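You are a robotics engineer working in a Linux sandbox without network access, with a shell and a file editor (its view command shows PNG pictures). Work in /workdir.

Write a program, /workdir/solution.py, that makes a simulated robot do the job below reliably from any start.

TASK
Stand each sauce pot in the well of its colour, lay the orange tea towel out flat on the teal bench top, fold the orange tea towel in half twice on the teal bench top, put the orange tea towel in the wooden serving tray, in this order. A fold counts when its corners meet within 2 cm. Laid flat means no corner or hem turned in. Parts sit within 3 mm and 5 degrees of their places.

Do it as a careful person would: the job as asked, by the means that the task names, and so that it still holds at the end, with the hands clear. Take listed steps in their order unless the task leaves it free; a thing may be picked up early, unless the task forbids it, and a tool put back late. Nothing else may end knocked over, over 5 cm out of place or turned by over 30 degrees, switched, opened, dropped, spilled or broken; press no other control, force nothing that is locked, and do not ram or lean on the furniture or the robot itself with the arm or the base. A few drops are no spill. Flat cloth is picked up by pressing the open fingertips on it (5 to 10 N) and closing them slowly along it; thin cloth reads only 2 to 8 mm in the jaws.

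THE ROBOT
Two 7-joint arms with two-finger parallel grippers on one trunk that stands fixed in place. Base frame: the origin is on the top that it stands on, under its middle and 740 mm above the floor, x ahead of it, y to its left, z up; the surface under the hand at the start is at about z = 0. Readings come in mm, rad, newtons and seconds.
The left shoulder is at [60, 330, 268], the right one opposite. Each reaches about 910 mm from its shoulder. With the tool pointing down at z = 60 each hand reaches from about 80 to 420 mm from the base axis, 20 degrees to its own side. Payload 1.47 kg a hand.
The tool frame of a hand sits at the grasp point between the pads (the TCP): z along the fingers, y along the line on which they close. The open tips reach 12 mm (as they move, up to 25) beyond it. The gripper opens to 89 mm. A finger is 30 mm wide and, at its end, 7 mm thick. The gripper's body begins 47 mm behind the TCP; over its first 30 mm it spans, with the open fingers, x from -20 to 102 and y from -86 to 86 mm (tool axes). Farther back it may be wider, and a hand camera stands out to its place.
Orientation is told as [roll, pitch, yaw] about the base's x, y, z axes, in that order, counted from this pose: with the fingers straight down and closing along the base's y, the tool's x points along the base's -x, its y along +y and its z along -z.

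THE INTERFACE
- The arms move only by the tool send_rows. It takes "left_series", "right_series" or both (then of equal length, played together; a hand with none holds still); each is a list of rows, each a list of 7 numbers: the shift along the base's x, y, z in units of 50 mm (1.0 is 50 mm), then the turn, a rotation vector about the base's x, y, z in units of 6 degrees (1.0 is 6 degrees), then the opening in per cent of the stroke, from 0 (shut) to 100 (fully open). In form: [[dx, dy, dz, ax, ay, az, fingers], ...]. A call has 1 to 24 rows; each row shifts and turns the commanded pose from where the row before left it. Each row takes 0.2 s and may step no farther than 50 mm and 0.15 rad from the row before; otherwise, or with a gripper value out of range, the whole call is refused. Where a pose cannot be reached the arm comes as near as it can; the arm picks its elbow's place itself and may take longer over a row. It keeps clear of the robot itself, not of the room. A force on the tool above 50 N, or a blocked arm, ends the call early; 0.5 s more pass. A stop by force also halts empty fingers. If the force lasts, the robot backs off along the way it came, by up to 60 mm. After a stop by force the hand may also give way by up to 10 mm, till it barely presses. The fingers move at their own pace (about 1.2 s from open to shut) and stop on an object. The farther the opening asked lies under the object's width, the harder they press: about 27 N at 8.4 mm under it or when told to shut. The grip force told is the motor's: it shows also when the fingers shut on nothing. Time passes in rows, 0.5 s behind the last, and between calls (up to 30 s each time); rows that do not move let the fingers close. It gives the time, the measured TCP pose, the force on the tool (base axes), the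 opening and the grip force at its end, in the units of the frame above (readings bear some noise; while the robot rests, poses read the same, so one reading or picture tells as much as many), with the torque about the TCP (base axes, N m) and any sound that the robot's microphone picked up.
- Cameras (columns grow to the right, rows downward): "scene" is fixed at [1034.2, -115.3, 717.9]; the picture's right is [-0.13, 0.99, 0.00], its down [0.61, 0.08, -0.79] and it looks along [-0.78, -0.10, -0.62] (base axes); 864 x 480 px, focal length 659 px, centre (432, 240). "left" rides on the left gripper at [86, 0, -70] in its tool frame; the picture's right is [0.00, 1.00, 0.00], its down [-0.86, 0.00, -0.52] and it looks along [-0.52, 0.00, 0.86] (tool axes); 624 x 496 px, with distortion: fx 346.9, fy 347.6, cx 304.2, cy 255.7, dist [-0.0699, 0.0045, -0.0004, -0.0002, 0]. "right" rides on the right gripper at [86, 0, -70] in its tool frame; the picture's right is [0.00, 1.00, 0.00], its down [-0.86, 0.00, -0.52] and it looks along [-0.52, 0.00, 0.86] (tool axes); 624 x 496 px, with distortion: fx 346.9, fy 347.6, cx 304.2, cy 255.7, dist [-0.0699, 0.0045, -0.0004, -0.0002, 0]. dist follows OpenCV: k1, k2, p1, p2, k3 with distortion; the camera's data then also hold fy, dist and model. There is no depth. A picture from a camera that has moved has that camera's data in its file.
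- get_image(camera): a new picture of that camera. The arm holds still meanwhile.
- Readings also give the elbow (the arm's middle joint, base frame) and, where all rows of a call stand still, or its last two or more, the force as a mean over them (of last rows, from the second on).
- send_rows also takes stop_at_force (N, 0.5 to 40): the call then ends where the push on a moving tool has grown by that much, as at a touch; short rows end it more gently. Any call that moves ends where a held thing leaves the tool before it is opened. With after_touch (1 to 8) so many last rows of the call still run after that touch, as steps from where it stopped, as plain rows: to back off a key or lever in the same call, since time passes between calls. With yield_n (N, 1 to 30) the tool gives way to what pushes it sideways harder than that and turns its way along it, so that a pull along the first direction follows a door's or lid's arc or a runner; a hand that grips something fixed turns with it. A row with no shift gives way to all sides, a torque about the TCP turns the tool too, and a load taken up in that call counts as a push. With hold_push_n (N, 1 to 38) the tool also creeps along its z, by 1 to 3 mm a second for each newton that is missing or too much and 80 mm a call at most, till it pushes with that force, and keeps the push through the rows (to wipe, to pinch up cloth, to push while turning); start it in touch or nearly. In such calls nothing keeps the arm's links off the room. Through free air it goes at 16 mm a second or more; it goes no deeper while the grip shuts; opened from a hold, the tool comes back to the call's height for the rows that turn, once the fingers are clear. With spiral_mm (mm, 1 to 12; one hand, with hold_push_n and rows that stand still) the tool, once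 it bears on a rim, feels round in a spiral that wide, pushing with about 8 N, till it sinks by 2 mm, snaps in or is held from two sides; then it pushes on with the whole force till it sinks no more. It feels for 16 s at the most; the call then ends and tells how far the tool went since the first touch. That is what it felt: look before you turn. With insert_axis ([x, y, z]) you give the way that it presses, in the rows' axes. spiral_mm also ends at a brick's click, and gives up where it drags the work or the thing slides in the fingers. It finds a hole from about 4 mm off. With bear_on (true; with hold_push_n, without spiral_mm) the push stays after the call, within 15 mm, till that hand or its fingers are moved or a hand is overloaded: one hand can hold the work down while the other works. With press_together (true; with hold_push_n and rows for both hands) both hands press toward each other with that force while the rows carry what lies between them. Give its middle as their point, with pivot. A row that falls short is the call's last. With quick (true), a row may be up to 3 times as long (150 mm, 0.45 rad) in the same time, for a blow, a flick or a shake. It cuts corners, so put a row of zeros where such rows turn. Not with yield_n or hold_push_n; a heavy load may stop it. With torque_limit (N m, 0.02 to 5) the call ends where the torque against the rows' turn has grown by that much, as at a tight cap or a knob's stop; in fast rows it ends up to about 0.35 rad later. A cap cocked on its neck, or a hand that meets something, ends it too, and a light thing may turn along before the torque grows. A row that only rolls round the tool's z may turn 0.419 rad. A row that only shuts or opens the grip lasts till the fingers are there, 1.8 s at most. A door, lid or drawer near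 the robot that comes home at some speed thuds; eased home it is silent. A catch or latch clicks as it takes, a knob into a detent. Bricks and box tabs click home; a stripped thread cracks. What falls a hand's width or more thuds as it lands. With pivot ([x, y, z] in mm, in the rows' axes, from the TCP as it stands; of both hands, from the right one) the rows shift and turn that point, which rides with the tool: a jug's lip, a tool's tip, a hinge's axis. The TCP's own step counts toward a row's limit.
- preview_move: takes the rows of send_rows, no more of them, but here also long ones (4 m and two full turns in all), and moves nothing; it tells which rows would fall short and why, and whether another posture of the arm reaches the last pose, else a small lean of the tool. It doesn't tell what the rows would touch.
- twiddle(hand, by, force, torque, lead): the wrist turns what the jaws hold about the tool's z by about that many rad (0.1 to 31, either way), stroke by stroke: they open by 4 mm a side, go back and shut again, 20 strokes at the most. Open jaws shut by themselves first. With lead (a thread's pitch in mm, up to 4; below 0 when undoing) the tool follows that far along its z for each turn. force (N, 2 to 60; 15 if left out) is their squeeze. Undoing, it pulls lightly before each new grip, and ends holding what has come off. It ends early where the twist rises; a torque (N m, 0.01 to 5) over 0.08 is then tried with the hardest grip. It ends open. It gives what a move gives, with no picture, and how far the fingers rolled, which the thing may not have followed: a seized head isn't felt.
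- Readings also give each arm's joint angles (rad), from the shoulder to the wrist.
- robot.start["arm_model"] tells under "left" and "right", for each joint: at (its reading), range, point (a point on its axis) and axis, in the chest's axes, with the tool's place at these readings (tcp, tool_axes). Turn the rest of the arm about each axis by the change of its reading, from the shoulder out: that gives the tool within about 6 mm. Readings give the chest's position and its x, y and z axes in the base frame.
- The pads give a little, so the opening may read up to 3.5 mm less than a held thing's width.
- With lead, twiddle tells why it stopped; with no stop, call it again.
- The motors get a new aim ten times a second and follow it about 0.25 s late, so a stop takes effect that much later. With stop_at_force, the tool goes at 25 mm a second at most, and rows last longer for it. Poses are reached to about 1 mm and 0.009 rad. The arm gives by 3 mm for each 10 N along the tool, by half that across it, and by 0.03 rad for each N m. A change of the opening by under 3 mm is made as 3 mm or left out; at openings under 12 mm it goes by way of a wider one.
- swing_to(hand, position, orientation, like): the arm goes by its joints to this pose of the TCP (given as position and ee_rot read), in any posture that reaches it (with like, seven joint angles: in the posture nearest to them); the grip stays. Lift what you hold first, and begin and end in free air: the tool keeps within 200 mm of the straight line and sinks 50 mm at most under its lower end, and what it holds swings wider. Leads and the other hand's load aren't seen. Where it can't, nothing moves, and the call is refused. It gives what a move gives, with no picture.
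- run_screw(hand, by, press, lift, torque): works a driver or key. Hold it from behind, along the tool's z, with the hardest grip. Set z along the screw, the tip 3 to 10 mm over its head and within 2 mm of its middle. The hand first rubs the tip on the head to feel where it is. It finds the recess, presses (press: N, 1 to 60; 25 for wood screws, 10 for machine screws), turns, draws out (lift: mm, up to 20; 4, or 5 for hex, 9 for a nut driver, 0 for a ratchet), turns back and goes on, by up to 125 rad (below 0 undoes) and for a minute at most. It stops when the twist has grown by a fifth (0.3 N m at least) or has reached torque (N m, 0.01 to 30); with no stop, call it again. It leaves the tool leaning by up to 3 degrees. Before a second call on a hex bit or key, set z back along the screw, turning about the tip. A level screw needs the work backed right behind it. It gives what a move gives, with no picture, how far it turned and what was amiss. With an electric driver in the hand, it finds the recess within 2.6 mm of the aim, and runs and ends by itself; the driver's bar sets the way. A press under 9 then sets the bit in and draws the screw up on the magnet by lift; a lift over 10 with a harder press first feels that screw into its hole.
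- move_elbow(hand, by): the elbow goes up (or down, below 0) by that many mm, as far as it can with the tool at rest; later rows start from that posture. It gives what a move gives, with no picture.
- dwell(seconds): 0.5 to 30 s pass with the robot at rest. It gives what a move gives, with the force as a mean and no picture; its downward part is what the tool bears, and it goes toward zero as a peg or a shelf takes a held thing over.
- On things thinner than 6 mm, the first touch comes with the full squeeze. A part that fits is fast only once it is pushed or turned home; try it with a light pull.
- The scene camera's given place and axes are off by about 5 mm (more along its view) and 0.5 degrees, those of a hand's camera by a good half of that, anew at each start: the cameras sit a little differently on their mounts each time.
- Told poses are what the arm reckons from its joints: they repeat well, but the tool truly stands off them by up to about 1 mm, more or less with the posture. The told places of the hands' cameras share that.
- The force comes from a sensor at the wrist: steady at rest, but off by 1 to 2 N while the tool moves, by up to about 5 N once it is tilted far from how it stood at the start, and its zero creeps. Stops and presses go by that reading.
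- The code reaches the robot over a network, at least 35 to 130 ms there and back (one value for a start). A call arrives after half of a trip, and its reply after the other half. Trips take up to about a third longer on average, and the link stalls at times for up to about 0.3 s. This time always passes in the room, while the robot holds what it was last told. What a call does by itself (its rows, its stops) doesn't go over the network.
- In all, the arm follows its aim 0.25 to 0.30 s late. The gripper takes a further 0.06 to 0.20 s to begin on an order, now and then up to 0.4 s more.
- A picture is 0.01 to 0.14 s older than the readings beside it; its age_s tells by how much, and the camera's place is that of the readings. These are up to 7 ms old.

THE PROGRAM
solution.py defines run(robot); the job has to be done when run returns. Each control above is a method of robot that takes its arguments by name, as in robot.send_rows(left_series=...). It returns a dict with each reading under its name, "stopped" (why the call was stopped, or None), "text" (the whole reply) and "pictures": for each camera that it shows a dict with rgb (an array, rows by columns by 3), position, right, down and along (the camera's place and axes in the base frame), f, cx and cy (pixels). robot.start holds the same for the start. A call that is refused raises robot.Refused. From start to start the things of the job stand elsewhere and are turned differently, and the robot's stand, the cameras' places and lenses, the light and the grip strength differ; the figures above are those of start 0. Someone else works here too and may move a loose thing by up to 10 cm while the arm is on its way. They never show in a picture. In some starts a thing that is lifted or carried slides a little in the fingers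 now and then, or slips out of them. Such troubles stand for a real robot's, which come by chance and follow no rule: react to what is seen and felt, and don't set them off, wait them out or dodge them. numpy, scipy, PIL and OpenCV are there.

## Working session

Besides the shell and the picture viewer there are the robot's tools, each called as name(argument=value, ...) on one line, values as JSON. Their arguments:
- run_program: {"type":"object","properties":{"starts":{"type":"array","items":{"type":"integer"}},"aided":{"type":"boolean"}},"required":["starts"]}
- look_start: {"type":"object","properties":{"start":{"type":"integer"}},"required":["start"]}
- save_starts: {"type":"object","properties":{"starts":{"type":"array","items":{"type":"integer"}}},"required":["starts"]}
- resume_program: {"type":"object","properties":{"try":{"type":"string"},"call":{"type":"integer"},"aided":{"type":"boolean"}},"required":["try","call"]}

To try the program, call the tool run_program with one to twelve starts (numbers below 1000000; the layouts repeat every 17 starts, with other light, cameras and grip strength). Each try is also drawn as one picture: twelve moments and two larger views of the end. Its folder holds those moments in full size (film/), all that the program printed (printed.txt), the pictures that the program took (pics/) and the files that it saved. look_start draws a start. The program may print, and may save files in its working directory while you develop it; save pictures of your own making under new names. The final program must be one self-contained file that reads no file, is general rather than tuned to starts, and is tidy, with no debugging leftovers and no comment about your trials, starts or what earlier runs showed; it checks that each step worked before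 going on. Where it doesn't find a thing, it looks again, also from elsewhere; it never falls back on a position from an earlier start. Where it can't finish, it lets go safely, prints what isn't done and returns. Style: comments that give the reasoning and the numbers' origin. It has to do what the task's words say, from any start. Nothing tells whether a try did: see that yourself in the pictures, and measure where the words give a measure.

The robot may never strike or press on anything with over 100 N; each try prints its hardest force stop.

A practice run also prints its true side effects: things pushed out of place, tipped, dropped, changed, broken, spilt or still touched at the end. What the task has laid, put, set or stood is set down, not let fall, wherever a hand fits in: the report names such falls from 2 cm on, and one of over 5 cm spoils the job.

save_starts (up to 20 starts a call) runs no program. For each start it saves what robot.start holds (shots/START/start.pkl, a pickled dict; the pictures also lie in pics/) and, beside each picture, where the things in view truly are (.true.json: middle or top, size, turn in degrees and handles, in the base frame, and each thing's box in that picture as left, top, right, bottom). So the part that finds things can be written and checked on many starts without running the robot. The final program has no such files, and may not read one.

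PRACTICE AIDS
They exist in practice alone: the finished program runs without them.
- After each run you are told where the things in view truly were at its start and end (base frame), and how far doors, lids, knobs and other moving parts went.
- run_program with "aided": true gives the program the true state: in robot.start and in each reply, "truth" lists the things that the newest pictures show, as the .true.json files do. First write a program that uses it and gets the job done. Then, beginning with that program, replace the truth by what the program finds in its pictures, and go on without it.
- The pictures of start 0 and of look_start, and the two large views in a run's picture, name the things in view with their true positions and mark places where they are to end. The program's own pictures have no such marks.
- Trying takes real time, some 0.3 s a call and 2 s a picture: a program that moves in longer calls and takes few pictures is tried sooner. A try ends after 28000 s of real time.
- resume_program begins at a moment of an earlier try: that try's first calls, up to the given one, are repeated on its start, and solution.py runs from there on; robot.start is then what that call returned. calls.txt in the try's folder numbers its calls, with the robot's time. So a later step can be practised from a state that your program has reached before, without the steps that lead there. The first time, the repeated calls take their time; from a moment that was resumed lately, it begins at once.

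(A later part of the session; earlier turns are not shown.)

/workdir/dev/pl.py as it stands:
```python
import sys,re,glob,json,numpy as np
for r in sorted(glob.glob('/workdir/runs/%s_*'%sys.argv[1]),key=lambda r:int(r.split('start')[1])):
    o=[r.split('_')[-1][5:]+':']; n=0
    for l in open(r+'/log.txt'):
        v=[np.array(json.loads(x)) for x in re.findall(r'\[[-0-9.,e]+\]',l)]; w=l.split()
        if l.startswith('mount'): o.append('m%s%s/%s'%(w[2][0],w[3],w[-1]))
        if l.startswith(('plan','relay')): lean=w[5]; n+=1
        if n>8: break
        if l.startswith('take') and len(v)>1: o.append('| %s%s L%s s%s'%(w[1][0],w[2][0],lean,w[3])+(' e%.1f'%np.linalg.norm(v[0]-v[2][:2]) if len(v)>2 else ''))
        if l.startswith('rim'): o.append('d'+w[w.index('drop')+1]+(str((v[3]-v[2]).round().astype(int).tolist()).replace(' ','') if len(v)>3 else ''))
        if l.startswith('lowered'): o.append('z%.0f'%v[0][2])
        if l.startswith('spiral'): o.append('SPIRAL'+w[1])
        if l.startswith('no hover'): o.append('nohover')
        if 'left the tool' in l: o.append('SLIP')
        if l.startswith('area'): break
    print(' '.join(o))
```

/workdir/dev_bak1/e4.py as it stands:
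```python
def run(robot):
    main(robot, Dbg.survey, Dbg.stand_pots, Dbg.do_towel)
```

```bash
cd /workdir/dev; cat p1t_see.py; cat dbg.py e4.py
```

```text
# --------------------------------------------------------- finding the towel

# Measured in pictures of the towel lying flat: its sides, and how far inside a long and
# a short hem a pale stripe runs.
LONG, SHORT = 400.0, 280.0
STRIPE_IN, STRIPE_PITCH = (19.5, 39.0), 39.0

# The sides point away from the corner; the cloth lies anticlockwise from the first.
Corner = namedtuple("Corner", "place sides angle crooked")
Hem = namedtuple("Hem", "marks first last score")   # the axes there: along it, and inward
Tip = namedtuple("Tip", "place spot plain")


def disc(radius):
    return cv2.getStructuringElement(cv2.MORPH_ELLIPSE, (2 * radius + 1,) * 2)


def line_through(points):
    """A point on the best line, and its direction from the first point to the last."""
    way = np.linalg.svd(points - points.mean(axis=0))[2][0]
    return points.mean(axis=0), way * np.sign(way @ (points[-1] - points[0]))


def crossing(p, a, q, b):
    return p + a * np.linalg.lstsq(np.c_[a, -b], q - p, rcond=None)[0][0]


def find_heap(views, bench, tray):
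    """The crumpled towel as two posts to keep off, a wide low and a narrow high one."""
    grid = Grid(bench.min(axis=0), bench.max(axis=0), 4.0)
    orange = (grid.share(views, "orange", 25.0) > 0.3) & (depth_in(tray.footprint, grid.xy) < -10)
    points = outline(ndimage.binary_opening(ndimage.binary_closing(orange, iterations=3), iterations=2))
    if len(points) < 40:
        return []
    middle, radius = cv2.minEnclosingCircle(grid.place(points[:, ::-1]).astype(np.float32))
    return [(*middle, 0.9 * radius, 0, 40), (*middle, 0.5 * radius, 0, 90)]


class Outline:
    """The towel's outline on the level z, within the polygon `region`, from one picture:
    a point every 2 mm, anticlockwise. `free` tells where bare bench shows just outside
    it, so that it is the cloth's edge there and not that of something hiding the cloth.
    Wood is close to the towel's colour: all that `tray` hides is left out, and without a
    tray to leave out, the towel is taken to lie on wood and only its orange counts."""

    def __init__(self, view, region, tray, z=2.0):
        self.view, self.region, self.z = view, region, z
        grid = Grid(region.min(axis=0), region.max(axis=0), 1.5)
        allowed = depth_in(region, grid.xy) > 0
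        if tray is not None:
            foot, eye = tray.footprint, view.origin
            tops = eye[:2] + (foot - eye[:2]) * (eye[2] - z) / (eye[2] - WALL_Z)
            allowed &= depth_in(cv2.convexHull(np.r_[foot, tops].astype(np.float32))[:, 0], grid.xy) < -6
        orange, cloth = (((view.sample(view.mask[m], at(grid.xy, z)) > 0.5) & allowed).astype(np.uint8)
                         for m in ("orange", "cloth"))
        orange = cv2.morphologyEx(orange, cv2.MORPH_OPEN, np.ones((2, 2), np.uint8)) & orange
        mask = cv2.morphologyEx(orange, cv2.MORPH_CLOSE, disc(6))
        if tray is not None:
            # The pale stripes count only beside orange: the arms have nearly their colour.
            cloth &= depth_in(region, grid.xy) > 10   # and so has the floor
            mask = cv2.morphologyEx(mask | cloth & cv2.dilate(orange, disc(9)), cv2.MORPH_CLOSE, disc(2))
        border = outline(cv2.morphologyEx(mask, cv2.MORPH_OPEN, disc(2)))
        self.found = len(border) > 60
        if not self.found:
            return
        self.cells = grid.xy[cv2.fillPoly(np.zeros_like(mask), [border], 1) > 0]
        self.share = len(self.cells) * grid.cell ** 2 / (LONG * SHORT)   # of the flat towel's area
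        self.middle = self.cells.mean(axis=0)
        points = ndimage.gaussian_filter1d(grid.place(border[:, ::-1]), 1.0, axis=0, mode="wrap")
        if cv2.contourArea(points.astype(np.float32), oriented=True) < 0:
            points = points[::-1]
        run = np.cumsum(np.linalg.norm(points - np.roll(points, 1, axis=0), axis=1))
        even = np.arange(0.0, run[-1], 2.0)
        points = np.stack([np.interp(even, run, c, period=run[-1]) for c in points.T], axis=1)
        along = np.roll(points, -2, axis=0) - np.roll(points, 2, axis=0)
        self.outward = -left_of(along) / np.maximum(np.linalg.norm(along, axis=1, keepdims=True), 1e-6)
        self.points = points + grid.cell / 2 * self.outward   # the border ran through the cells' middles
        teal = view.sample(view.mask["teal"], at(self.points + 6 * self.outward, z))
        self.free = ndimage.uniform_filter1d(teal, 7, mode="wrap") > 0.35

    def nearest(self, place):
        return int(np.linalg.norm(self.points - place, axis=1).argmin())

    def depth(self, place):
        """How far a place lies inside the outline; below 0 outside."""
        return cv2.pointPolygonTest(self.points.astype(np.float32), tuple(map(float, place)), True)

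    def stretch(self, i, first, last):
        """The outline from `first` to `last` mm past its point i; before it below 0."""
        return self.points[(i + np.linspace(first / 2, last / 2, 24).round().astype(int)) % len(self.points)]

    @cached_property
    def corners(self):
        """Where the outline turns outward by 35 degrees or more within 30 mm either way."""
        points, count = self.points, len(self.points)
        ahead, behind = (np.roll(points, k, axis=0) - points for k in (-15, 15))
        angles = np.degrees(np.arctan2(*behind.T[::-1]) - np.arctan2(*ahead.T[::-1])) % 360
        sharpest = ndimage.minimum_filter1d(angles, 25, mode="wrap")
        corners = []
        for i in np.nonzero((angles == sharpest) & (angles < 145))[0]:
            if self.free[(i + np.arange(-18, 19)) % count].mean() < 0.85:
                continue
            parts = self.stretch(i, 6, 52), self.stretch(i, -6, -52)
            (p, a), (q, b) = map(line_through, parts)
            meet = crossing(p, a, q, b)
            crooked = float(np.std(parts[0] @ left_of(a)) + np.std(parts[1] @ left_of(b)))
            corners.append(Corner(meet if dist(meet, points[i]) < 12 else points[i], (a, b),
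                                  (heading(b) - heading(a)) % 360, crooked))
        return corners

    @cached_property
    def box(self):
        """The tightest rectangle round it: middle, direction of the long side, size."""
        middle, size, yaw = cv2.minAreaRect(self.points.astype(np.float32))
        return np.array(middle), yaw + 90 * (size[0] < size[1]), np.array(sorted(size, reverse=True))

    @cached_property
    def frame(self):
        """That rectangle's corners, anticlockwise; the first two share a long side."""
        return rectangle(*self.box)

    @cached_property
    def spans(self):
        """The cloth's length and its width, each on seven lines spread over the rectangle."""
        middle, yaw, size = self.box
        local = (self.points - middle) @ direction([yaw, yaw + 90]).T
        return np.array([[np.ptp(local[np.abs(local[:, 1 - k] - line) < 2.5, k])
                          for line in np.linspace(-1, 1, 7) * max(size[1 - k] / 2 - 25, 0)] for k in (0, 1)])

    @cached_property
    def cuts(self):
        """How much of each corner is missing: how far the cloth stays from where its two
        sides would meet. Unlike the rectangle's corner, that holds for skewed cloth too."""
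        cuts = []
        for i in map(self.nearest, self.frame):
            meet = crossing(*line_through(self.stretch(i, 35, 110)), *line_through(self.stretch(i, -35, -110)))
            cuts.append(dist(meet, self.points[self.nearest(meet)]))
        return np.array(cuts)

    def axis(self, toward):
        """The direction of its length that points more or less that way."""
        return direction(self.box[1]) * np.copysign(1.0, direction(self.box[1]) @ toward)

    def end(self, way):
        """The middle of the side of its rectangle that faces `way`, on the cloth's edge."""
        middle = self.box[0]
        near = np.abs((self.points - middle) @ left_of(way)) < 15
        return middle + ((self.points[near] - middle) @ way).max() * way

    def hem_share(self, a, b, stripe_in):
        """How much of the outline from a anticlockwise to b is a true hem and not a fold,
        told by the pale stripe that runs `stripe_in` mm inside a hem."""
        i = self.nearest(a)
        part = self.stretch(i, 20, 2 * ((self.nearest(b) - i) % len(self.points)) - 20)
        inside = part[:, None] + np.outer(stripe_in + np.array([-2.5, 0, 2.5]), left_of(unit(b - a)))
        orange = self.view.sample(self.view.mask["orange"], at(inside, self.z))
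        return float((orange.min(axis=1) < 0.3).mean())

    def weave(self, origin, along, inward, turns, span, cell):
        """Fits the stripes of flat cloth in a patch beside a hem. The patch's `cell` is
        given along the hem and inward, from a corner or a stripe's end at `origin`. It may
        shift by `span` mm and turn. Returns the correlation, the origin and the turn."""
        u, v = Grid(*np.transpose(cell), 3.0).xy.reshape(-1, 2).T
        near = np.minimum(*(np.abs(x % STRIPE_PITCH - STRIPE_PITCH / 2) for x in (u + STRIPE_PITCH / 2, v)))
        stripes = (9.0 - near).clip(0, 6)   # 12 mm wide, and blurred
        stripes = unit(stripes - stripes.mean())
        shifts = Grid((-span, -span), (span + 1, span + 1), 2.0).xy.reshape(-1, 2)
        fits = []
        for turn in turns:
            axes = np.array([along, inward]) @ direction([turn, turn + 90])
            pale = self.view.sample(self.view.pale, at(origin + shifts[:, None] + np.c_[u, v] @ axes, self.z)).clip(0.5, 0.9)
            pale -= pale.mean(axis=1, keepdims=True)
            scores = pale @ stripes / (np.linalg.norm(pale, axis=1) + 0.2)
            fits.append((float(scores.max()), origin + shifts[scores.argmax()], axes))
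        return max(fits, key=lambda f: f[0])

    def face(self):
        """How well the stripes of one flat piece cover its rectangle, counted from a corner."""
        frame, cell = self.frame, [(10, side - 20) for side in self.box[2]]
        return max(self.weave(frame[k], unit(frame[k ^ 1] - frame[k]), unit(frame[3 - k] - frame[k]), (-2, 0, 2), 10, cell)[0]
                   for k in range(4))

    @cached_property
    def hems(self):
        """The long hems that start at a true corner, told from a fold's corner by the
        stripes, each followed from stripe to stripe as far as it lies flat and uncovered."""
        hems = []
        for corner in self.corners:
            a, b = corner.sides
            middle = heading(unit(a) + unit(b))
            fits = [self.weave(corner.place, *direction([middle - s, middle + s]), range(-15, 16, 5), 6, ((13, 62), (9, 50)))
                    for s in (45, -45)]
            score, origin, axes = max(fits, key=lambda f: f[0])
            if score < 0.72 or abs(corner.angle - 90) > 30:
                continue
            marks, first = [origin, origin + STRIPE_PITCH * axes[0]], axes
            while len(marks) < 10:
                fit, place, turned = self.weave(marks[-1] + STRIPE_PITCH * axes[0], *axes, (-6, -3, 0, 3, 6), 4, ((-26, 20), (8, 38)))
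                # Where the stripes run on beyond it, the line is no hem.
                if fit < 0.75 or self.weave(place, *turned, (0,), 0, ((-26, 20), (-38, -8)))[0] > 0.7:
                    break
                marks.append(place)
                axes = turned
            hems.append(Hem(np.array(marks), first, axes, score))
        return hems

    def tip(self, way, near=None):
        """The end that lies farthest along `way`, of those within 60 mm of `near` if that
        is given: its place, the middle of the cloth 28 mm in from it, and whether it is
        in plain view."""
        astray = 0 if near is None else np.linalg.norm(self.points - near, axis=1) > 60
        i = (self.points @ way - 1e4 * astray).argmax()
        ring = self.cells[np.abs(np.linalg.norm(self.cells - self.points[i], axis=1) - 28) < 6]
        plain = self.free[(i + np.arange(-10, 11)) % len(self.free)].mean() > 0.6
        return Tip(self.points[i], ring.mean(axis=0) if len(ring) else self.middle, plain)

    def bench_edge(self, guess):
        """The x of the bench's front edge beside the towel, or the guess if it does not show.
        The bench's side is teal too, so the camera must not have been beyond the edge."""
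        grid = Grid((guess - 25, self.middle[1] - 160), (guess + 25, self.middle[1] + 160), 1.0)
        teal, orange = (self.view.sample(self.view.mask[m], at(grid.xy, 0.0)) for m in ("teal", "orange"))
        shown = self.view.sample(np.ones(self.view.rgb.shape[:2]), at(grid.xy, 0.0)).min(axis=0) > 0.9
        bare = shown & (teal[:8].min(axis=0) > 0.5) & (teal[-8:].max(axis=0) < 0.5) & (orange.max(axis=0) < 0.5)
        if bare.sum() < 40 or self.view.origin[0] > guess - 10:
            return guess
        return grid.xy[0, 0, 0] - 0.5 + float(np.median(teal[:, bare].sum(axis=0)))

    def still_fits(self, view):
        """Whether a later picture agrees with this outline to 10 mm, as far as it shows it. Seen
        aslant, cloth that stands up to 25 mm high covers some bench beyond its outline."""
        keep = self.free & (depth_in(self.region, self.points) > 20)
        inner, outer = (self.points[keep] + d * self.outward[keep] for d in (-12, 8))
        cloth, bench = view.mask["orange"], view.mask["teal"]
        agree = view.sample(cloth, at(inner, self.z)).sum() + view.sample(bench, at(outer, 0.0)).sum()
        differ = (view.sample(bench, at(inner, self.z)).sum()
                  + np.min([view.sample(cloth, at(outer, z)) for z in (0.0, 25.0)], axis=0).sum())
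        return differ < 0.15 * agree + 5

import time as _time, traceback as _tb
np.set_printoptions(precision=2, suppress=True, linewidth=200)
def _f(x):
    if isinstance(x, (float, np.floating)): return '%.3g' % x if abs(x) < 100 else '%.0f' % x
    if isinstance(x, np.ndarray):
        m = np.abs(x).max() if x.size else 0
        return str(np.round(x.astype(float), 2).tolist() if m < 5 else np.round(x.astype(float), 1).tolist() if m < 100 else np.round(x).astype(int).tolist()).replace(' ', '')
    if isinstance(x, (tuple, list)): return '(' + ' '.join(map(_f, x)) + ')'
    if isinstance(x, dict): return '{' + ' '.join(_f(np.array(v) if isinstance(v, list) else v) for v in x.values()) + '}'
    return str(x)
def LOG(*a):
    with open('log.txt', 'a') as f: print(*map(_f, a), file=f)
def truth(a, name):
    r = [x for x in a.now.get('truth') or [] if name in x['name']]
    return r[0] if r else None
def TRUE(a, name):
    t = truth(a, {'red': 'chilli', 'white': 'garlic', 'green': 'mint', 'yellow': 'mango'}.get(name, name))
    return t and {k: v for k, v in t.items() if k in (('own_corners', 'lies_open', 'top_z') if name == 'towel' else ('centre', 'tilt'))}
def DEBUG_LOOK(a, cam='scene'):
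    if a.aided: a.look(cam); LOG('  scene', '#%d' % a.pics, a.calls, TRUE(a, 'towel'), [a.opening(h) for h in HANDS])
def DEBUG_LIMIT(a):
    if a.now['time'] > T_LIMIT: raise GiveUp('time')
T_LIMIT = 1150
def DEBUG_CORNERS(a, stage, history):
    t = truth(a, 'towel')
    if not (a.aided and t and stage >= 2 and history[-2:] != [stage] * 2): return
    C = np.array(t['own_corners'], float); mid = np.array(t['centre'][:2], float)
    groups = [C] if stage > 2 else [C[[0, 3]], C[[1, 2]]]
    LOG('SPREAD', stage, [round(max(dist(p, q) for p in g for q in g)) for g in groups], C)
    for g in groups:
        c = g.mean(axis=0); hand = a.nearer_hand(c)
        v = a.look_at(hand, c, 170.0)
        if v: LOG('  close', stage, '#%d' % a.pics, hand, TRUE(a, 'towel'))
class Dbg(TowelJob):
    calls = 0
    def note(self, reply):
        self.calls += 1
        if reply.get('stopped') and 'as was asked' not in reply['stopped']: LOG('   STOP', self.calls, reply['stopped'][:110])
        for h in HANDS:
            if reply.get(h + '_elbow', [0])[0] < -100: LOG('   ELBOW', self.calls, h, np.array(reply[h + '_elbow']))
        return super().note(reply)
    def reaches(self, paths):
        self.calls += 1
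        series = self.rows(paths, step=400.0, row_turn=1.5)
        try: text = self.robot.preview_move(**{h + "_series": r for h, r in series.items()})['text']
        except self.robot.Refused as e: text = 'short REFUSED ' + str(e)
        r = 'short' not in text
        if not r: LOG('   short', self.calls, [(h, p[-1].p, p[-1].yaw, p[-1].lean) for h, p in paths.items()], text[:260].replace('\n', ' '))
        return r
    pics = 0
    def look(self, camera):
        self.pics += 1
        return super().look(camera)
    def travel(self, hand, goal, *a, **k):
        r = super().travel(hand, goal, *a, **k)
        if not r: LOG('   no travel', self.calls, hand, self.pose(hand).p, goal.p, goal.yaw, goal.lean)
        return r
    def move(self, paths, step=48.0, **o):
        r = super().move(paths, step, **o)
        for h, p in paths.items():
            g = p if isinstance(p, Pose) else p[-1]
            if not r and self.off(h, g) > 8: LOG('   OFF', self.calls, h, self.pose(h).p, g.p, g.yaw, g.lean)
        return r
def main(robot, *steps):
    j = Dbg(robot); j.aided = bool(robot.start.get('truth'))
    try:
        for s in steps: s(j)
    except GiveUp as e: LOG('GIVEUP', e); print('GIVEUP', e)
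    except Exception: LOG(_tb.format_exc()); print(_tb.format_exc()[-300:])
    j.drop_all() if hasattr(j, 'lead') else None
    for h in HANDS: j.park(h)
    LOG('done', j.now['time'], _time.process_time())
def run(robot):
    main(robot, Dbg.survey, Dbg.calibrate, Dbg.stand_pots, Dbg.do_towel)
```

```bash
cd /workdir/dev; cat p3_pots.py
```

```text
# --------------------------------------------------------------- the survey

SURE = 0.8   # pots score 0.85 or more, other patches 0.72 or less


class Survey(Room):
    """Finds the bench and the things on it, and how the hands' cameras are mounted."""

    def __init__(self, robot):
        super().__init__(robot)
        self.well_colours = None
        self.doubted = set()   # the colours of pots that may have toppled

    @property
    def wells(self):
        return dict(zip(self.well_colours, self.tray.wells))

    def stands(self, colour):
        return colour in self.pots and dist(self.pots[colour][0], self.wells[colour]) < 5

    def set_tray(self, tray):
        """The pots that stand in their wells go where the tray goes."""
        standing = [c for c in COLOURS if self.well_colours and self.stands(c)]
        self.tray = tray
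        self.pots.update({c: (self.wells[c], FLOOR_Z) for c in standing})

    def overviews(self, back=False):
        """Pictures of the whole bench from 500 mm up, each hand sweeping its half;
        with `back`, from other places, which show what lies behind the arms' feet."""
        stations = ([(400, 50, 175, 14), (400, 330, 180, 14), (410, 400, 180, -12), (330, 570, 195, 14)] if not back else
                    [(260, 70, 150, 0), (470, 200, 180, -10), (140, 640, 235, 0)])
        views = []
        self.gap = dict.fromkeys(HANDS, STROKE)
        for pair in zip(stations, stations[::-1]):
            goals = {h: Pose((x, side * y, 430), side * yaw, (lean, 0))
                     for h, side, (x, y, yaw, lean) in zip(HANDS, (1, -1), pair)}
            ways = {h: self.route(h, self.pose(h), goals[h]) for h in HANDS}
            for hand in HANDS:
                self.prepare(hand, ways[hand])
            self.move(ways)
            views += [self.look(h) for h in HANDS]
        return views

    def survey(self):
        """Looks for everything afresh; where something is missing, from other places too."""
        if self.bench is None:
            # The arms may start with the wrist near its stop, so they first swing to a
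            # plain posture, the one farther out first so that the other finds room.
            for hand in sorted(HANDS, key=lambda h: -self.pose(h).p[1] * self.shoulder[h][1]):
                self.swing(hand, Pose((400, self.shoulder[hand][1], 430), 180, (14, 0)))
        else:
            for hand in sorted(HANDS, key=lambda h: self.pose(h).p[1] * self.shoulder[h][1]):
                self.park(hand)
        views, tray = [], None
        for back in (False, True):
            views += self.overviews(back)
            bench = find_bench(views) if self.bench is None else self.bench
            tray = None if bench is None else find_tray(views, bench)
            if tray is None:
                continue
            # This search is good to 8 mm; a closer measure within that still holds.
            if self.tray is None or np.abs(tray.footprint - self.tray.footprint).max() > 12:
                self.set_tray(tray)
            self.bench = bench
            self.heap = find_heap(views, bench, self.tray)
            self.note_pots(views)
            if self.heap and len(self.pots) == len(COLOURS):
                break
        LOG("survey", self.now["time"], self.bench, tray and (tray.middle, tray.yaw), self.heap, list(self.pots.items()))
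        if tray is None:
            raise GiveUp("the tray was not found")

    def bench_places(self, step):
        places = Grid(self.bench.min(axis=0), self.bench.max(axis=0), step).xy.reshape(-1, 2)
        return places[depth_in(self.bench, places) > 0]

    def note_pots(self, views):
        places = self.bench_places(4.0)
        in_tray = depth_in(self.tray.footprint, places) > 0
        for colour in COLOURS:
            if self.well_colours and self.stands(colour):
                continue
            self.pots.pop(colour, None)
            for region, foot in ((places[~in_tray], 0.0), (places[in_tray], FLOOR_Z)):
                found = [f for f in (find_pot(v, colour, region, foot) for v in views) if f[0] > SURE]
                if found and colour not in self.pots:
                    best = max(found, key=lambda f: f[0])[1]
                    self.pots[colour] = np.median([p for _, p in found if dist(p, best) < 20], axis=0), foot
            if self.well_colours and colour not in self.pots:
                grid = Grid(self.bench.min(axis=0), self.bench.max(axis=0), 4.0)
                patch = ndimage.uniform_filter(grid.share(views, colour, POT_RADIUS) * self.only_pot(colour, grid.xy), 7)
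                if patch.max() > 0.25:
                    self.note_pot(colour, grid.place(np.unravel_index(patch.argmax(), patch.shape)))
                    self.doubted.add(colour)

    def note_pot(self, colour, place):
        self.pots[colour] = place, FLOOR_Z * (depth_in(self.tray.footprint, place) > 0)

    def only_pot(self, colour, places):
        """Where this colour can only be its pot's: off its well, the other pots' labels and
        the robot's white feet."""
        posts = self.posts((colour, "towel"))
        posts = np.r_[posts[posts[:, 3] == 0, :3], [(*self.wells[colour], RIM_RADIUS + 2)]]
        aside = np.linalg.norm(places[..., None, :] - posts[:, :2], axis=-1) - posts[:, 2]
        return (aside.min(axis=-1) > 4) & (depth_in(self.bench, places) > 0)

    def shape_in(self, view, colour):
        return view and pot_shape(view, colour, *self.pots[colour], lambda places: self.only_pot(colour, places))

    def inspect(self, colour):
        """Looks straight down on a pot till two looks agree, since it may still be rolling.
        Returns the direction of its lid if it lies, else None."""
        for hand in sorted(HANDS, key=lambda h: abs(dist(self.pots[colour][0], self.shoulder[h][:2]) - 330)):
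            for _ in range(4):
                old = self.pots[colour][0]
                shape = self.shape_in(self.look_at(hand, at(old, POT_RADIUS), 220, leans=(-18, 0, -40, 20)), colour)
                LOG("inspect", colour, hand, old, shape, TRUE(self, colour), self.now["time"])
                if not shape:
                    break
                self.note_pot(colour, shape[0])
                if dist(shape[0], old) < 3:
                    return shape[1]
        return None

    def sightings(self, hand, target, find):
        """What `find` makes of up to three close pictures, the hand turned three ways."""
        sides = [(-80, -55, -110), (0, 25, -25), (80, 55, 110)]
        if self.twist(hand, self.pose(hand)) > 0:
            sides.reverse()
        views = (self.look_at(hand, target, 235, twists) for twists in sides)
        found = [(view, find(view)) for view in views if view is not None]
        return [(view, places) for view, places in found if places is not None]

    def calibrate_on_wells(self, hand):
        """Finds this hand's camera mount, and with it the wells to half a millimetre."""
        def rims(view):
            places, scores = find_rims(view, self.tray)
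            return places if scores.min() > 0.05 else None

        seen = self.sightings(hand, at(self.tray.wells.mean(axis=0), RIM_Z), rims)
        if len(seen) < 2:
            return False
        mount, x, misfit = fit_mount(seen, RIM_Z, lambda x: Tray(x[:2], x[2]).wells,
                                     np.r_[self.tray.middle, self.tray.yaw])
        LOG("mount wells", hand, len(seen), mount, misfit)
        if misfit > 1.5:
            return False
        self.mount[hand], self.tray = mount, Tray(x[:2], x[2])
        votes = sum(rim_votes(*sighting) for sighting in seen)
        self.well_colours = [COLOURS[k] for k in optimize.linear_sum_assignment(-votes)[1]]
        return True

    def calibrate_on_pot(self, hand, colour):
        old, foot = self.pots[colour]

        def lid(view):
            score, place = find_pot(view, colour, square(old, 20), foot)
            return place[None] if score > SURE else None

        seen = self.sightings(hand, at(old, foot + POT_HEIGHT), lid)
        if len(seen) < 2:
            return False
        mount, place, misfit = fit_mount(seen, foot + POT_HEIGHT, lambda x: x[None], old)
        LOG("mount pot", hand, len(seen), mount, misfit)
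        if misfit > 1.5:
            return False
        self.mount[hand], self.pots[colour] = mount, (place, foot)
        return True

    def calibrate(self):
        """The wells are the best marks; a hand that is too far from them uses a pot."""
        first = self.nearer_hand(self.tray.wells.mean(axis=0))
        for _ in range(3):
            if self.calibrate_on_wells(first):
                break
            self.survey()
        else:
            raise GiveUp("the wells were not found")
        hand = other(first)
        foot = self.shoulder[hand][:2]
        if dist(self.tray.wells.mean(axis=0), foot) > 620 or not self.calibrate_on_wells(hand):
            handy = sorted(self.pots, key=lambda c: abs(dist(self.pots[c][0], foot) - 380))
            any(self.calibrate_on_pot(hand, colour) for colour in handy[:2])


# ------------------------------------------------------------------ the pots

POT_GAP, RELEASE_GAP = 56.0, 45.0   # 10 mm a side to take a pot, 5 mm to let it go
GRASP_Z = 46.0                      # the pads' middle over the pot's foot: above the tray's wall


def pot_pose(place, foot, yaw, lean):
    """The hand round a pot; the pads' middle lies 10 mm beyond the TCP. The hand leans
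    only about the line on which it closes, so the pads stay upright."""
    pose = Pose(np.zeros(3), yaw, (lean, 0))
    return pose.to(at(place, foot + GRASP_Z) - 10 * pose.axes[:, 2])


def lying_pose(place, foot, lid, turn, lean):
    """The hand round a lying pot, turned so far from its lid's direction: across it at the
    same spot as on a standing one, or over its ends. With the pads' middle 23 mm up,
    the tips' corners stay 3 mm off the bench."""
    pose = Pose(np.zeros(3), lid + turn, (lean, 0))
    along = 0.0 if turn % 180 else GRASP_Z - POT_HEIGHT / 2
    return pose.to(at(place + along * direction(lid), foot + 23) - 10 * pose.axes[:, 2])


def pot_points(lean):
    """The foot of a held pot, in the tool frame."""
    pose = pot_pose(np.zeros(2), 0.0, 0.0, lean)
    return (at(POT_RADIUS * direction(np.arange(0.0, 360.0, 45.0)), 0.0) - pose.p) @ pose.axes


class PotJob(Survey):
    """Stands the pots in their wells."""

    def __init__(self, robot):
        super().__init__(robot)
        self.failed = []   # (colour, hand, lean) with which the arm did not get through

    def strain(self, hand, colour, pose, gap):
        """The cost of having the hand round the pot in this pose; infinite if it cannot be."""
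        above = self.approach(pose)
        if not (self.in_reach(hand, pose) and self.in_reach(hand, above)):
            return np.inf
        room = min(self.clearance(p, gap, (colour, "towel")) for p in (pose, pose.toward(above, 0.5), above))
        # The robot lets a hand near the other arm's foot or behind the mast only in some postures.
        cramped = (max(0.0, 200 - dist(pose.p[:2], self.shoulder[other(hand)][:2]))
                   + max(0.0, 130 - pose.p[0]) * (pose.p[1] * self.shoulder[hand][1] < 0)) / 12
        return abs(self.twist(hand, pose)) / 60 + 25 / min(room, 25) + cramped if room > 3 else np.inf

    def holds(self, hand, colour, place, foot, lean, gap):
        """The best ways, with their costs, to have the hand round the pot standing at this place."""
        poses = [pot_pose(place, foot, self.bearing(hand, place) + 180 + twist, lean) for twist in range(-150, 151, 10)]
        options = sorted(((self.strain(hand, colour, pose, gap), pose) for pose in poses), key=lambda o: o[0])
        return [option for option in options[:8:3] if option[0] < np.inf]

    @staticmethod
    def approach(pose):
        return pose.moved(-75 * pose.axes[:, 2])

    def plan(self, colour, place, foot):
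        """Finds a hand and its poses to take the pot from where it stands to the place."""
        plans = []
        for hand, lean in itertools.product(HANDS, (0, 15, -15, 30, -30, 42, -42)):
            takes = self.holds(hand, colour, *self.pots[colour], lean, POT_GAP)
            sets = self.holds(hand, colour, place, foot, lean, RELEASE_GAP) if takes else []
            cost = abs(lean) / 8 + 10 * self.failed.count((colour, hand, lean))
            plans += [(cost + a + b + max(self.stretch(hand, p) for p in (take, put)) / 300, hand, take, put)
                      for a, take in takes for b, put in sets]
        for _, hand, take, put in sorted(plans, key=lambda p: p[0])[:40]:
            if (self.clear_route(hand, self.pose(hand), self.approach(take), POT_GAP, self.load[hand])
                    and self.clear_route(hand, take.moved(25 * UP), put.moved(30 * UP), 35,
                                         pot_points(take.lean[0]), (colour,))):
                return hand, take, put
        return None

    def free_spots(self, colour, hand):
        """Some spots for a pot, on its way to its well, where this hand has room all round."""
        start, well = self.pots[colour][0], self.wells[colour]
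        spots = [p for p in self.bench_places(30.0)
                 if 270 < dist(p, self.shoulder[hand][:2]) < 540 and dist(p, start) > 60 and p[0] > 170
                 and depth_in(self.bench, p) > 70 and self.room_at(at(p, 10)[None], (colour,)) > 55]
        return sorted(spots, key=lambda p: dist(p, start) + 0.5 * dist(p, well))[:80:8]

    def relay_plan(self, colour):
        """Where no one grip serves both ends, the pot first goes to a free spot from which
        the hand nearer the well can take it with any lean."""
        for spot in self.free_spots(colour, self.nearer_hand(self.wells[colour])):
            plan = self.plan(colour, spot, 0.0)
            if plan:
                return plan
        raise GiveUp("no way was found to reach the %s pot" % colour)

    def raising_plan(self, colour, lid):
        """A lying pot is taken with the fingers leaning toward its foot, and a quarter turn
        about the line on which they close stands it up. The camera allows 42 degrees of
        lean its way and the box on the hand's back 65. Where there is no room for such a
        grip, the pot is first laid on a free spot, its lid toward the shoulder."""
        raising = [(0, -50, 40), (180, 25, -65), (180, 34, -56)]
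        shifting = [(turn, lean, None) for lean in (0, -15, 15, -30, 30) for turn in (0, 180, 90, 270)]
        hands = sorted(HANDS, key=lambda h: dist(self.pots[colour][0], self.shoulder[h][:2]))
        for (turn, lean, raised), hand in itertools.product(raising + shifting, hands):
            take, gap = lying_pose(*self.pots[colour], lid, turn, lean), 80.0 if turn % 180 else POT_GAP
            if (colour, hand, lean) in self.failed or self.strain(hand, colour, take, gap) > 12:
                continue
            for spot in self.free_spots(colour, hand):
                if raised:
                    puts = self.holds(hand, colour, spot, 0.0, raised, RELEASE_GAP)
                else:
                    poses = [lying_pose(spot, 0.0, self.bearing(hand, spot) + 180 + k, turn, lean) for k in (0, 45, -45)]
                    puts = [(self.strain(hand, colour, pose, gap), pose) for pose in poses]
                for cost, put in puts:
                    if cost < 4 and self.clearance(put, gap) > 10:
                        return hand, take, put, gap
        raise GiveUp("no way was found to stand the %s pot up" % colour)

    def has_pot(self, hand):
        """Gripped across or by its ends; the pads give a little."""
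        return self.gap[hand] == 0 and min(abs(self.opening(hand) + 1 - w) for w in (2 * POT_RADIUS, POT_HEIGHT)) < 4.5

    def fail(self, colour, hand, pose):
        self.failed.append((colour, hand, pose.lean[0]))
        self.doubted.add(colour)

    def hover(self, colour, hand, take, gap):
        """Takes the open hand to just before the pot. Returns a picture from there, since
        the pot may have been moved meanwhile, or None."""
        self.park(other(hand))
        self.gap[hand] = gap
        if self.travel(hand, self.approach(take)):
            return self.look(hand)
        self.fail(colour, hand, take)
        self.park(hand)
        return None

    def grasp(self, colour, hand, take, **options):
        """Grips the pot from there and lifts it a little; tells whether the hand has it."""
        gap, way = self.gap[hand], [take.moved(-45 * take.axes[:, 2]), take]
        known = self.pots.pop(colour)
        self.prepare(hand, way + [take.moved(75 * UP)])
        if not self.reaches({hand: way}):
            self.pots[colour] = known
            self.failed.append((colour, hand, take.lean[0]))
            return False
        if not self.move({hand: way}, 25.0, **options):
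            self.settle(hand, take)
            self.grip({hand: 0.0})
            if self.has_pot(hand):
                self.move({hand: take.moved(25 * UP)}, 25.0)
                return True
        self.fail(colour, hand, take)
        self.let_go(hand, gap)
        return False

    def take_pot(self, colour, hand, take):
        """Returns the pose in which the standing pot was gripped, or None."""
        view = self.hover(colour, hand, take, POT_GAP)
        if view is None:
            return None
        old, foot = self.pots[colour]
        # Before an arm's white foot, only the sides of the white pot stand out.
        for span, enough in ((130, SURE), (8, 0.25)):
            score, place = find_pot(view, colour, square(old, span), foot)
            LOG("take", colour, hand, score, place, old, TRUE(self, colour))
            if score > enough:
                break
        else:
            self.fail(colour, hand, take)
            del self.pots[colour]
            return None
        self.pots[colour] = place, foot
        take = pot_pose(place, foot, take.yaw, take.lean[0])
        if dist(place, old) > 15:
            self.doubted.add(colour)
        elif self.grasp(colour, hand, take):
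            self.load[hand] = pot_points(take.lean[0])
            return take
        return None

    def raise_pot(self, colour, lid):
        hand, take, put, gap = self.raising_plan(colour, lid)
        LOG("raise", colour, hand, take.p, take.yaw, take.lean[0], put.p, put.yaw, put.lean[0], gap, self.now["time"])
        view = self.hover(colour, hand, take, gap)
        shape = self.shape_in(view, colour)
        if view is None or shape and dist(shape[0], self.pots[colour][0]) > 8:
            return
        if self.grasp(colour, hand, take, stop_at_force=15.0):
            self.move({hand: take.moved(70 * UP)}, 25.0)
            self.load[hand] = pot_points(put.lean[0]) if put.lean[0] != take.lean[0] else self.load[hand]
            if self.set_down(colour, hand, put, gap):
                self.failed.clear()
            else:
                self.give_back(colour, hand, take, gap)

    def let_go(self, hand, gap=RELEASE_GAP):
        self.grip({hand: gap})
        self.load[hand] = np.zeros((0, 3))
        self.move({hand: self.approach(self.pose(hand))}, 30.0)

    def carry(self, hand, goal):
        return self.travel(hand, goal, 35.0) and self.has_pot(hand)

    def lower(self, hand, goal):
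        """Lowers the held pot till it bears; tells how far above the goal the hand is then.
        Brushing a well's wall stays under 10 N."""
        self.move({hand: goal.moved(-1.5 * UP)}, 5.0, stop_at_force=10.0)
        LOG("lowered", self.pose(hand).p - goal.p, self.force(hand), bool(self.now["stopped"]))
        return self.pose(hand).p[2] - goal.p[2]

    def set_down(self, colour, hand, put, gap=RELEASE_GAP):
        """Sets the held pot on the bench or on the tray's floor and lets it go; tells
        whether it got there."""
        if not self.carry(hand, put.moved(20 * UP)):
            return False
        self.lower(hand, put)
        self.note_pot(colour, (put.p + 10 * put.axes[:, 2])[:2])
        self.let_go(hand, gap)
        return True

    def give_back(self, colour, hand, origin, gap=RELEASE_GAP):
        """After a carry that failed: the way was blocked, the tray has moved or the pot has
        slipped out. If the hand still has it, it goes back to where it was taken."""
        self.fail(colour, hand, origin)
        if not (self.has_pot(hand) and self.set_down(colour, hand, origin, gap)):
            if self.has_pot(hand):
                raise GiveUp("the arm is held up with the %s pot" % colour)
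            self.let_go(hand)
        self.survey()

    def sight_well(self, colour, hand, put):
        """Holds the pot so that the camera sees the well just past it, 12 degrees off the
        fingers' direction. Returns the well's place and how far the pot has slid, or None."""
        well = self.wells[colour]
        hovers = []
        for turn, depth, aside in itertools.product((0, 45, -45, 90, -90), (190.0, 225.0, 260.0), (0.21, 0.1)):
            hover = Pose(put.p, put.yaw + turn, put.lean)
            hover = hover.to(at(well, RIM_Z) - hover.axes @ (86 - aside * depth, 0, depth - 70))
            if hover.p[2] > 138 and self.in_reach(hand, hover):
                hovers.append(hover)
        for hover in hovers[:10:3]:
            if self.carry(hand, hover):
                break
            if not self.has_pot(hand):
                return None
        else:
            LOG("no hover")
            return (well, 0.0) if self.carry(hand, put.moved(70 * UP)) else None
        view, pose = self.look(hand), self.pose(hand)
        rim, score = climb(lambda p: rim_score(view, p), well, 9.0)
        pads = pose.p + 10 * pose.axes[:, 2]
        drop = pot_drop(view, pads[:2], pads[2] - GRASP_Z)
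        LOG("rim", colour, rim - well, score, rim_votes(view, rim[None])[0], "drop", drop, pads - (0, 0, 16), TRUE(self, colour))
        if score < 0.05 or COLOURS[rim_votes(view, rim[None]).argmax()] != colour:
            return None
        self.set_tray(Tray(self.tray.middle + rim - well, self.tray.yaw))
        return rim, drop

    def insert(self, colour, hand, put):
        """Takes the held pot into its well; tells whether it stands there."""
        for _ in range(3):
            sighted = self.sight_well(colour, hand, put)
            if sighted is None:
                return False
            well, drop = sighted
            goal = pot_pose(well, FLOOR_Z, put.yaw, put.lean[0])
            over = goal.moved((24 + drop) * UP)
            way = [goal.moved((70 + drop) * UP), over]
            self.prepare(hand, way + [goal, self.approach(goal)])
            if not self.reaches({hand: way + [goal]}) or self.move({hand: way}, 25.0):
                return False
            self.settle(hand, over)
            # The well is 18 mm deep, so a pot that bears within 8 mm of the floor is in it.
            # One that has slid down in the fingers bears sooner: there the wall is felt for.
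            seated = self.lower(hand, goal) <= 8
            if not seated and self.has_pot(hand):
                self.send({hand: [[0.0] * 7] * 4}, hold_push_n=8.0, spiral_mm=5.0, insert_axis=[0, 0, -1])
                high = self.pose(hand).p[2] - goal.p[2]
                seated = high <= 8 or high - drop <= 8 and "two sides" in self.now["text"]
                LOG("spiral", high, self.now["text"][:200])
            if seated and self.has_pot(hand):
                self.let_go(hand)
                self.pots[colour] = well, FLOOR_Z
                return True
            self.move({hand: self.pose(hand).moved(70 * UP)}, 25.0)
        return False

    def move_pot(self, colour):
        """One step toward the well: upright, to a spot from where it can be reached, or into it."""
        lid = self.inspect(colour) if colour in self.doubted else None
        if lid is not None:
            self.raise_pot(colour, lid)
            return
        plan = self.plan(colour, self.wells[colour], FLOOR_Z)
        hand, take, put = plan or self.relay_plan(colour)
        LOG("plan" if plan else "relay", colour, hand, take.p, take.yaw, take.lean[0], put.p, put.yaw, self.now["time"])
        origin = self.take_pot(colour, hand, take)
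        if origin and not (self.insert if plan else self.set_down)(colour, hand, put):
            self.give_back(colour, hand, origin)

    def check_pots(self):
        """Whether the four lids show in a row at the wells' pitch, which also tells where the
        tray is now. If they do not, even after a survey, the strays are forgotten."""
        for again in (False, True):
            if again:
                self.survey()
            row_middle = self.tray.wells.mean(axis=0)
            view = self.look_at(self.nearer_hand(row_middle), at(row_middle, FLOOR_Z + POT_HEIGHT), 260 + 40 * again)
            found = {c: find_pot(view, c, square(well, 22), FLOOR_Z) for c, well in self.wells.items() if view}
            LOG("check", [(score, place is not None and place - self.wells[c]) for c, (score, place) in found.items()])
            places = {c: place for c, (score, place) in found.items() if score > 0.5}
            if len(places) == len(COLOURS):
                tray = tray_from_rims(np.array(list(places.values())))
                if max(map(dist, tray.wells, places.values())) < 4:
                    self.set_tray(tray)
                    return True
        for colour, well in self.wells.items():
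            if colour not in places or dist(places[colour], well) > 10:
                del self.pots[colour]
        return False

    def stand_pots(self):
        for _ in range(30):   # eight moves at the most if all goes well
            if all(map(self.stands, COLOURS)) and self.check_pots():
                return
            if len(self.pots) < len(COLOURS):
                self.survey()
            todo = [c for c in self.pots if not self.stands(c)]
            if todo:
                # A pot that may have toppled is in the others' way. A well near an arm's foot
                # needs a leaning hand, so it is filled while its neighbours are empty.
                self.move_pot(min(todo, key=lambda c: (c not in self.doubted, min(dist(self.wells[c], s[:2]) for s in self.shoulder.values()))))
            elif len(self.pots) < len(COLOURS):
                break
        raise GiveUp("not in their wells: " + ", ".join(c for c in COLOURS if not self.stands(c)))
```

```bash
cd /workdir; python3 dev/sm.py 073; python3 dev/pl.py 073 | tail -30; cat dev/pv3.py; cat dev/rp.py; cat dev/b.sh; cat dev/e5.py
```

```text
51 (0) ~!~area[328,-332]|.18H|.34T~|.47L+|.29H-|.58H|.33T-|.46H-|.51L+|.34H-|.41H-|.42H-|.51H|.25T- GIVEUP time 1184
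53 (2)  GIVEUP not in their wells: red 582
55 (4) ~area[376,-386]|.17H|.33T-|.56H|.35T~|.24H-|.55H|.33T-|.57L+|.89d|.96d|.97d|.97c|.98L|.96L-|.84d|.86d|.86L+|.84?d|.97c
   S1@859
   S2@895 (5 17) F0
   S2@910 F0
   S2@910 F0
   S2@910-|.58H-|.59L+|.66L- GIVEUP time 1168
56 (5) area[332,-234]|.28H-|.58L+|.82d|.86d|.94?d|.97d|.96d
   S1@373
   S2@406 (10 8) F
   S3@470 (69) C~|.22H|.25T-|.52L+|.75d|.91???d|.89d|.90L-|.87d|.93???c|.95c|.96L|.97d|.97c|.97d
   S1@874
   S2@910 (9 9) F|.28H-|.58L+|.74?d|.76?d|.77L-|.82????d GIVEUP time 1170
57 (6) area[354,-356]|.23H-|.44H-|.49H-|.54L+|.77L-|.71L+|.78d|.83d|.96c|.96L+|.85d|.86d|.87L-|.76d|.76d|.75H-|.55L+|.56H-|.57H|.24T|.31T-|.64L+|.74d|.73d|.74L- GIVEUP time 1194
58 (7) area[358,-370]|.25H-|.47H-|.55H-|.57H-|.57L+|.66L-|.91d|.92d|.95d|.95d|.96d|.96c
   S1@728
   S2@762 (5 8) F
   S3@824 (9) C~ C C h4.7 land (15) END 933 {24 [[452,-38,16],[439,-46,18],[ 937
60 (9) area[358,-252]|.22H|.32T-|.58L+|.65L-|.82d|.87???d|.92d|.91c|.92?L+|.89d|.94d|.94d|.95d
   S1@570
   S2@610 (73 8) F
   S3@670 (86) C C C h4.9 land (87)|.17H|.30T-|.36H|.23T-|.54H|.28T- GIVEUP time 1200
62 (11) area[358,-9]|.19H|.33T-|.70L+|.89?d|.96d|.97d|.96d|.97c|.96d|.97d|.97L+!|.27H-|.50L+|.82?d|.89d|.90d|.90L~|.70L-|.94d|.95d|.96d|.96d|.96d|.96d|.97L+!|.27H-|.51H-|.75d|.82d|.82d|.82L+ GIVEUP time 1187
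63 (12) area[321,-248]|.27H|.32T|.29T|.38L+|.66L-|.84?d|.93??L+|.72H-|.45H-|.41H-|.48H-|.48H|.29T-|.39H-|.46H-|.59L+|.67H-|.57L+ GIVEUP time 1188
64 (13) area[310,-319]|.25H|.33T-|.59H-|.36H-|.38H-|.35H-|.35H-|.35H|.32T|.35T|.35H|.42T-|.45L+|.75L-|.76d|.79d|.92d|.96?c
   S1@1049
   S2@1089 (25 5) F
   S3@1145 (30)
   S3@1154 GIVEUP time 1164
65 (14) ~~area[369,-381]|.19H|.35T-|.31H-|.65L+|.82d|.84d|.93?d|.96d|.96d|.97L|.93L+|.83d|.85d|.90?d|.94d|.95d|.97c|.97d|.98d|.98L-|.95d|.98c|.99d
   S1@841
   S2@874 (4 8) F
   S3@934 (9) C C h5.1 land (8) END 1019 {23 [[299,-55,14],[303,-53,7],[ 1023
67 (16) area[358,-352]|.20H~|.18H|.33T|.32T-|.58H~|.21H|.19T-|.56L+|.76d|.81d|.87d|.90d|.97c
   S1@592
   S2@630 (6 6) F
   S3@690 (18) C~ C C h4.5 land (20)|.18H|.21T|.18T|.13T|.16T|.10T|.14T|.19T-! GIVEUP time 1204
51: mr3/0.355 ml3/0.564 | gr L15 s1 e1.4 d-4[1,0,-1] z1 | yr L30 s0.889 e1.0 SLIP z0 | yl L0 s1 e1.0 SLIP z1 | yr L0 s1 e1.4 d1.5[1,-1,0] z2 | wr L0 s1 e1.4 d-4[-1,0,0] z1 | rr L30 s1 e0.0 d3.5[0,0,-1] z-0
53: ml3/0.449 mr3/0.484 | yl L0 s1 e0.0 d3[0,1,-3] z3 | gr L0 s1 e0.1 d1.5[0,0,-2] z1 | wr L-30 s1 e1.4 d2.5[0,0,0] z1 | rr L-42 s1 e1.4 | rr L-42 s1 e2.2 | rr L-42 s1 e2.2
55: ml3/0.419 mr3/0.149 | rr L15 s1 e1.4 d-2.5[0,-2,-1] z0 | wr L0 s1 e1.4 d0.5[0,0,-1] z1 | gr L30 s0.994 e0.0 d20.5[-1,0,0] z-0 | yr L0 s1 e1.4 d0.5[1,0,0] z12 SPIRAL0.1
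56: ml3/0.524 mr3/0.377 | yr L-15 s1 e2.2 d-1[0,1,0] z-0 | gr L30 s1 e1.4 d1.5[1,0,0] z0 | wl L0 s1 e1.4 d1[0,1,0] z0 | rr L30 s0.994 e1.4 d21[0,-1,0] z0
57: ml3/0.497 mr3/0.488 | yr L15 s1 e0.0 d0[0,0,0] z1 | gl L0 s1 e1.0 d0.5[0,0,1] z-1 | wl L0 s1 e1.4 d0.5[1,-2,0] z0 | rr L15 s1 e0.0 d-3.5[1,0,0] z0
58: ml3/0.647 mr3/0.7 | yr L30 s1 e0.0 d-2.5[-1,0,-2] z2 | gr L0 s1 e1.0 d0[1,-1,0] z0 | wr L0 s1 e1.0 | wr L-15 s1 e1.0 d-1.5[0,-1,-1] z1 | rr L15 s1 e0.0 d-3[0,0,0] z0
60: ml3/0.53 mr3/0.0833 | yl L0 s1 e1.0 d-0.5[-1,0,-1] z0 | gl L0 s1 e0.0 d-0.5[0,0,0] z0 | wl L0 s1 e0.0 d-1.5[0,0,0] z-0 | rl L0 s1 e1.0 d0[-1,-1,-2] z1
62: ml3/0.678 mr3/0.0283 | rl L30 s1 e0.0 d-4[-1,0,-1] z1 | wl L15 s1 e1.4 d3.5[0,1,-4] z4 | gl L15 s1 e1.0 d0.5[0,0,-1] z1 | yl L15 s1 e1.4 d0.5[0,1,0] z0
63: ml3/0.503 mr3/0.242 | rr L-15 s1 e2.0 d0[-2,3,-1] z12 SPIRAL1.14 | wl L0 s1 e1.0 d1[0,0,0] z0 | gl L15 s1 e0.0 d0.5[1,0,0] z0 | yr L-30 s1 e1.0 d-4[0,0,0] z1
64: mr3/0.667 ml3/0.709 | yr L30 s1 e1.0 d-0.5[-1,0,-1] z1 | gr L30 s1 e1.0 d-0.5[1,0,0] z0 | wr L0 s1 e1.0 d-1.5[0,1,0] z-1 | rr L0 s1 e0.0 d-0.5[-1,0,-1] z1
65: ml3/0.394 mr3/0.483 | rr L0 s1 e1.4 d0[-1,2,-1] z0 | wr L0 s1 e2.0 d0[1,1,-1] z11 SPIRAL0.7 | gl L-15 s1 e3.0 d1[-1,-2,-1] z1 | yr L0 s0.992 e8.1 | yr L15 s1 e2.2 d-1[2,1,1] z12 SPIRAL-0.459
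67: ml3/0.543 mr3/0.459 | yr L15 s1 e2.2 d-0.5[1,1,1] z-0 | gr L30 s1 e1.0 d0.5[1,0,0] z0 | wr L30 s0.49 e52.4 | wr L30 s0.369 e1.4 d-0.5[1,0,1] z-1 | rr L15 s1 e1.0 d-0.5[0,0,0] z1
"""pv3.py out cols cell minshare regex runs: towel pictures (by see_towel) whose next FLATTEN/TIDY line matches"""
import sys,glob,re; sys.path.insert(0,'/workdir/dev')
from o1 import *
def items(run,pat,lo):
    L=[l for l in open(f'/workdir/runs/{run}/log.txt')]
    F=sorted((f for f in glob.glob(f'/workdir/runs/{run}/pics/*.png') if '/000_' not in f),key=lambda f:int(f.split('/')[-1].split('_')[0]))
    for i,l in enumerate(L):
        if l.startswith('STATE'):
            b=max(k for k in range(i) if L[k].startswith('  pic '))
            nx=next((x for x in L[i+1:] if re.match('FLATTEN|TIDY|FOLD|CARRY|STATE',x)),'')
            m=re.search(r'\(([0-9.]+) ',L[b])
            if m and float(m.group(1))>=lo and re.search(pat,l.strip()+' '+nx): yield F[int(re.search(r'#(\d+)',L[b]).group(1))-1],L[b],nx
if __name__=='__main__':
    ims=[]
    for run in sys.argv[6:]:
        for f,l,nx in items(run,sys.argv[5],float(sys.argv[4])):
            im=draw(f,float(sys.argv[3])); cv2.putText(im,'t'+l.split()[4]+' '+nx.strip()[:24],(30,42),0,.4,(255,255,255),1)
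            m=re.search(r'(\[\[.*?\]\])',l)
            if m:
                for p in json.loads(m.group(1)): cv2.circle(im,draw.px(np.array(p[:2])),4,(0,0,255),1)
            ims.append(im)
    mont(sys.argv[1],ims[:48],int(sys.argv[2]))
import sys,glob; sys.path.insert(0,'/workdir/dev')
from o1 import *
F=sorted(glob.glob('/workdir/runs/%s/pics/*.png'%sys.argv[1]),key=lambda f:int(f.split('/')[-1].split('_')[0]))
F=[f for f in F if "/000_" not in f][int(__import__("os").environ.get("S",0)):]
I=[int(a) for a in sys.argv[4:]] or range(1,len(F)+1)
ims=[]
for i in I:
    im=cv2.resize(cv2.imread(F[i-1]),None,fx=float(sys.argv[3]),fy=float(sys.argv[3]),interpolation=cv2.INTER_AREA); cv2.putText(im,'#%d'%i,(4,14),0,.5,(0,255,255),1); ims.append(im)
mont('/workdir/v/a.png',ims,int(sys.argv[2]))
cd /workdir; cat dev/p0_core.py dev/p1_see.py dev/p1t_see.py dev/p2_room.py dev/p3_pots.py dev/p4_towel.py dev/dbg.py "$@" > solution.py; python3 -c "import ast;ast.parse(open(\"solution.py\").read())"; date
def run(robot):
    def skip(j):
        j.pots = {}; j.well_colours = list(COLOURS)
        global is_folded
        real = is_folded
        is_folded = lambda seen, n: seen.share > (0.72, .3, .1)[n] and seen.share < (2, .72, .4)[n]
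    main(robot, Dbg.survey, skip, Dbg.do_towel)
```

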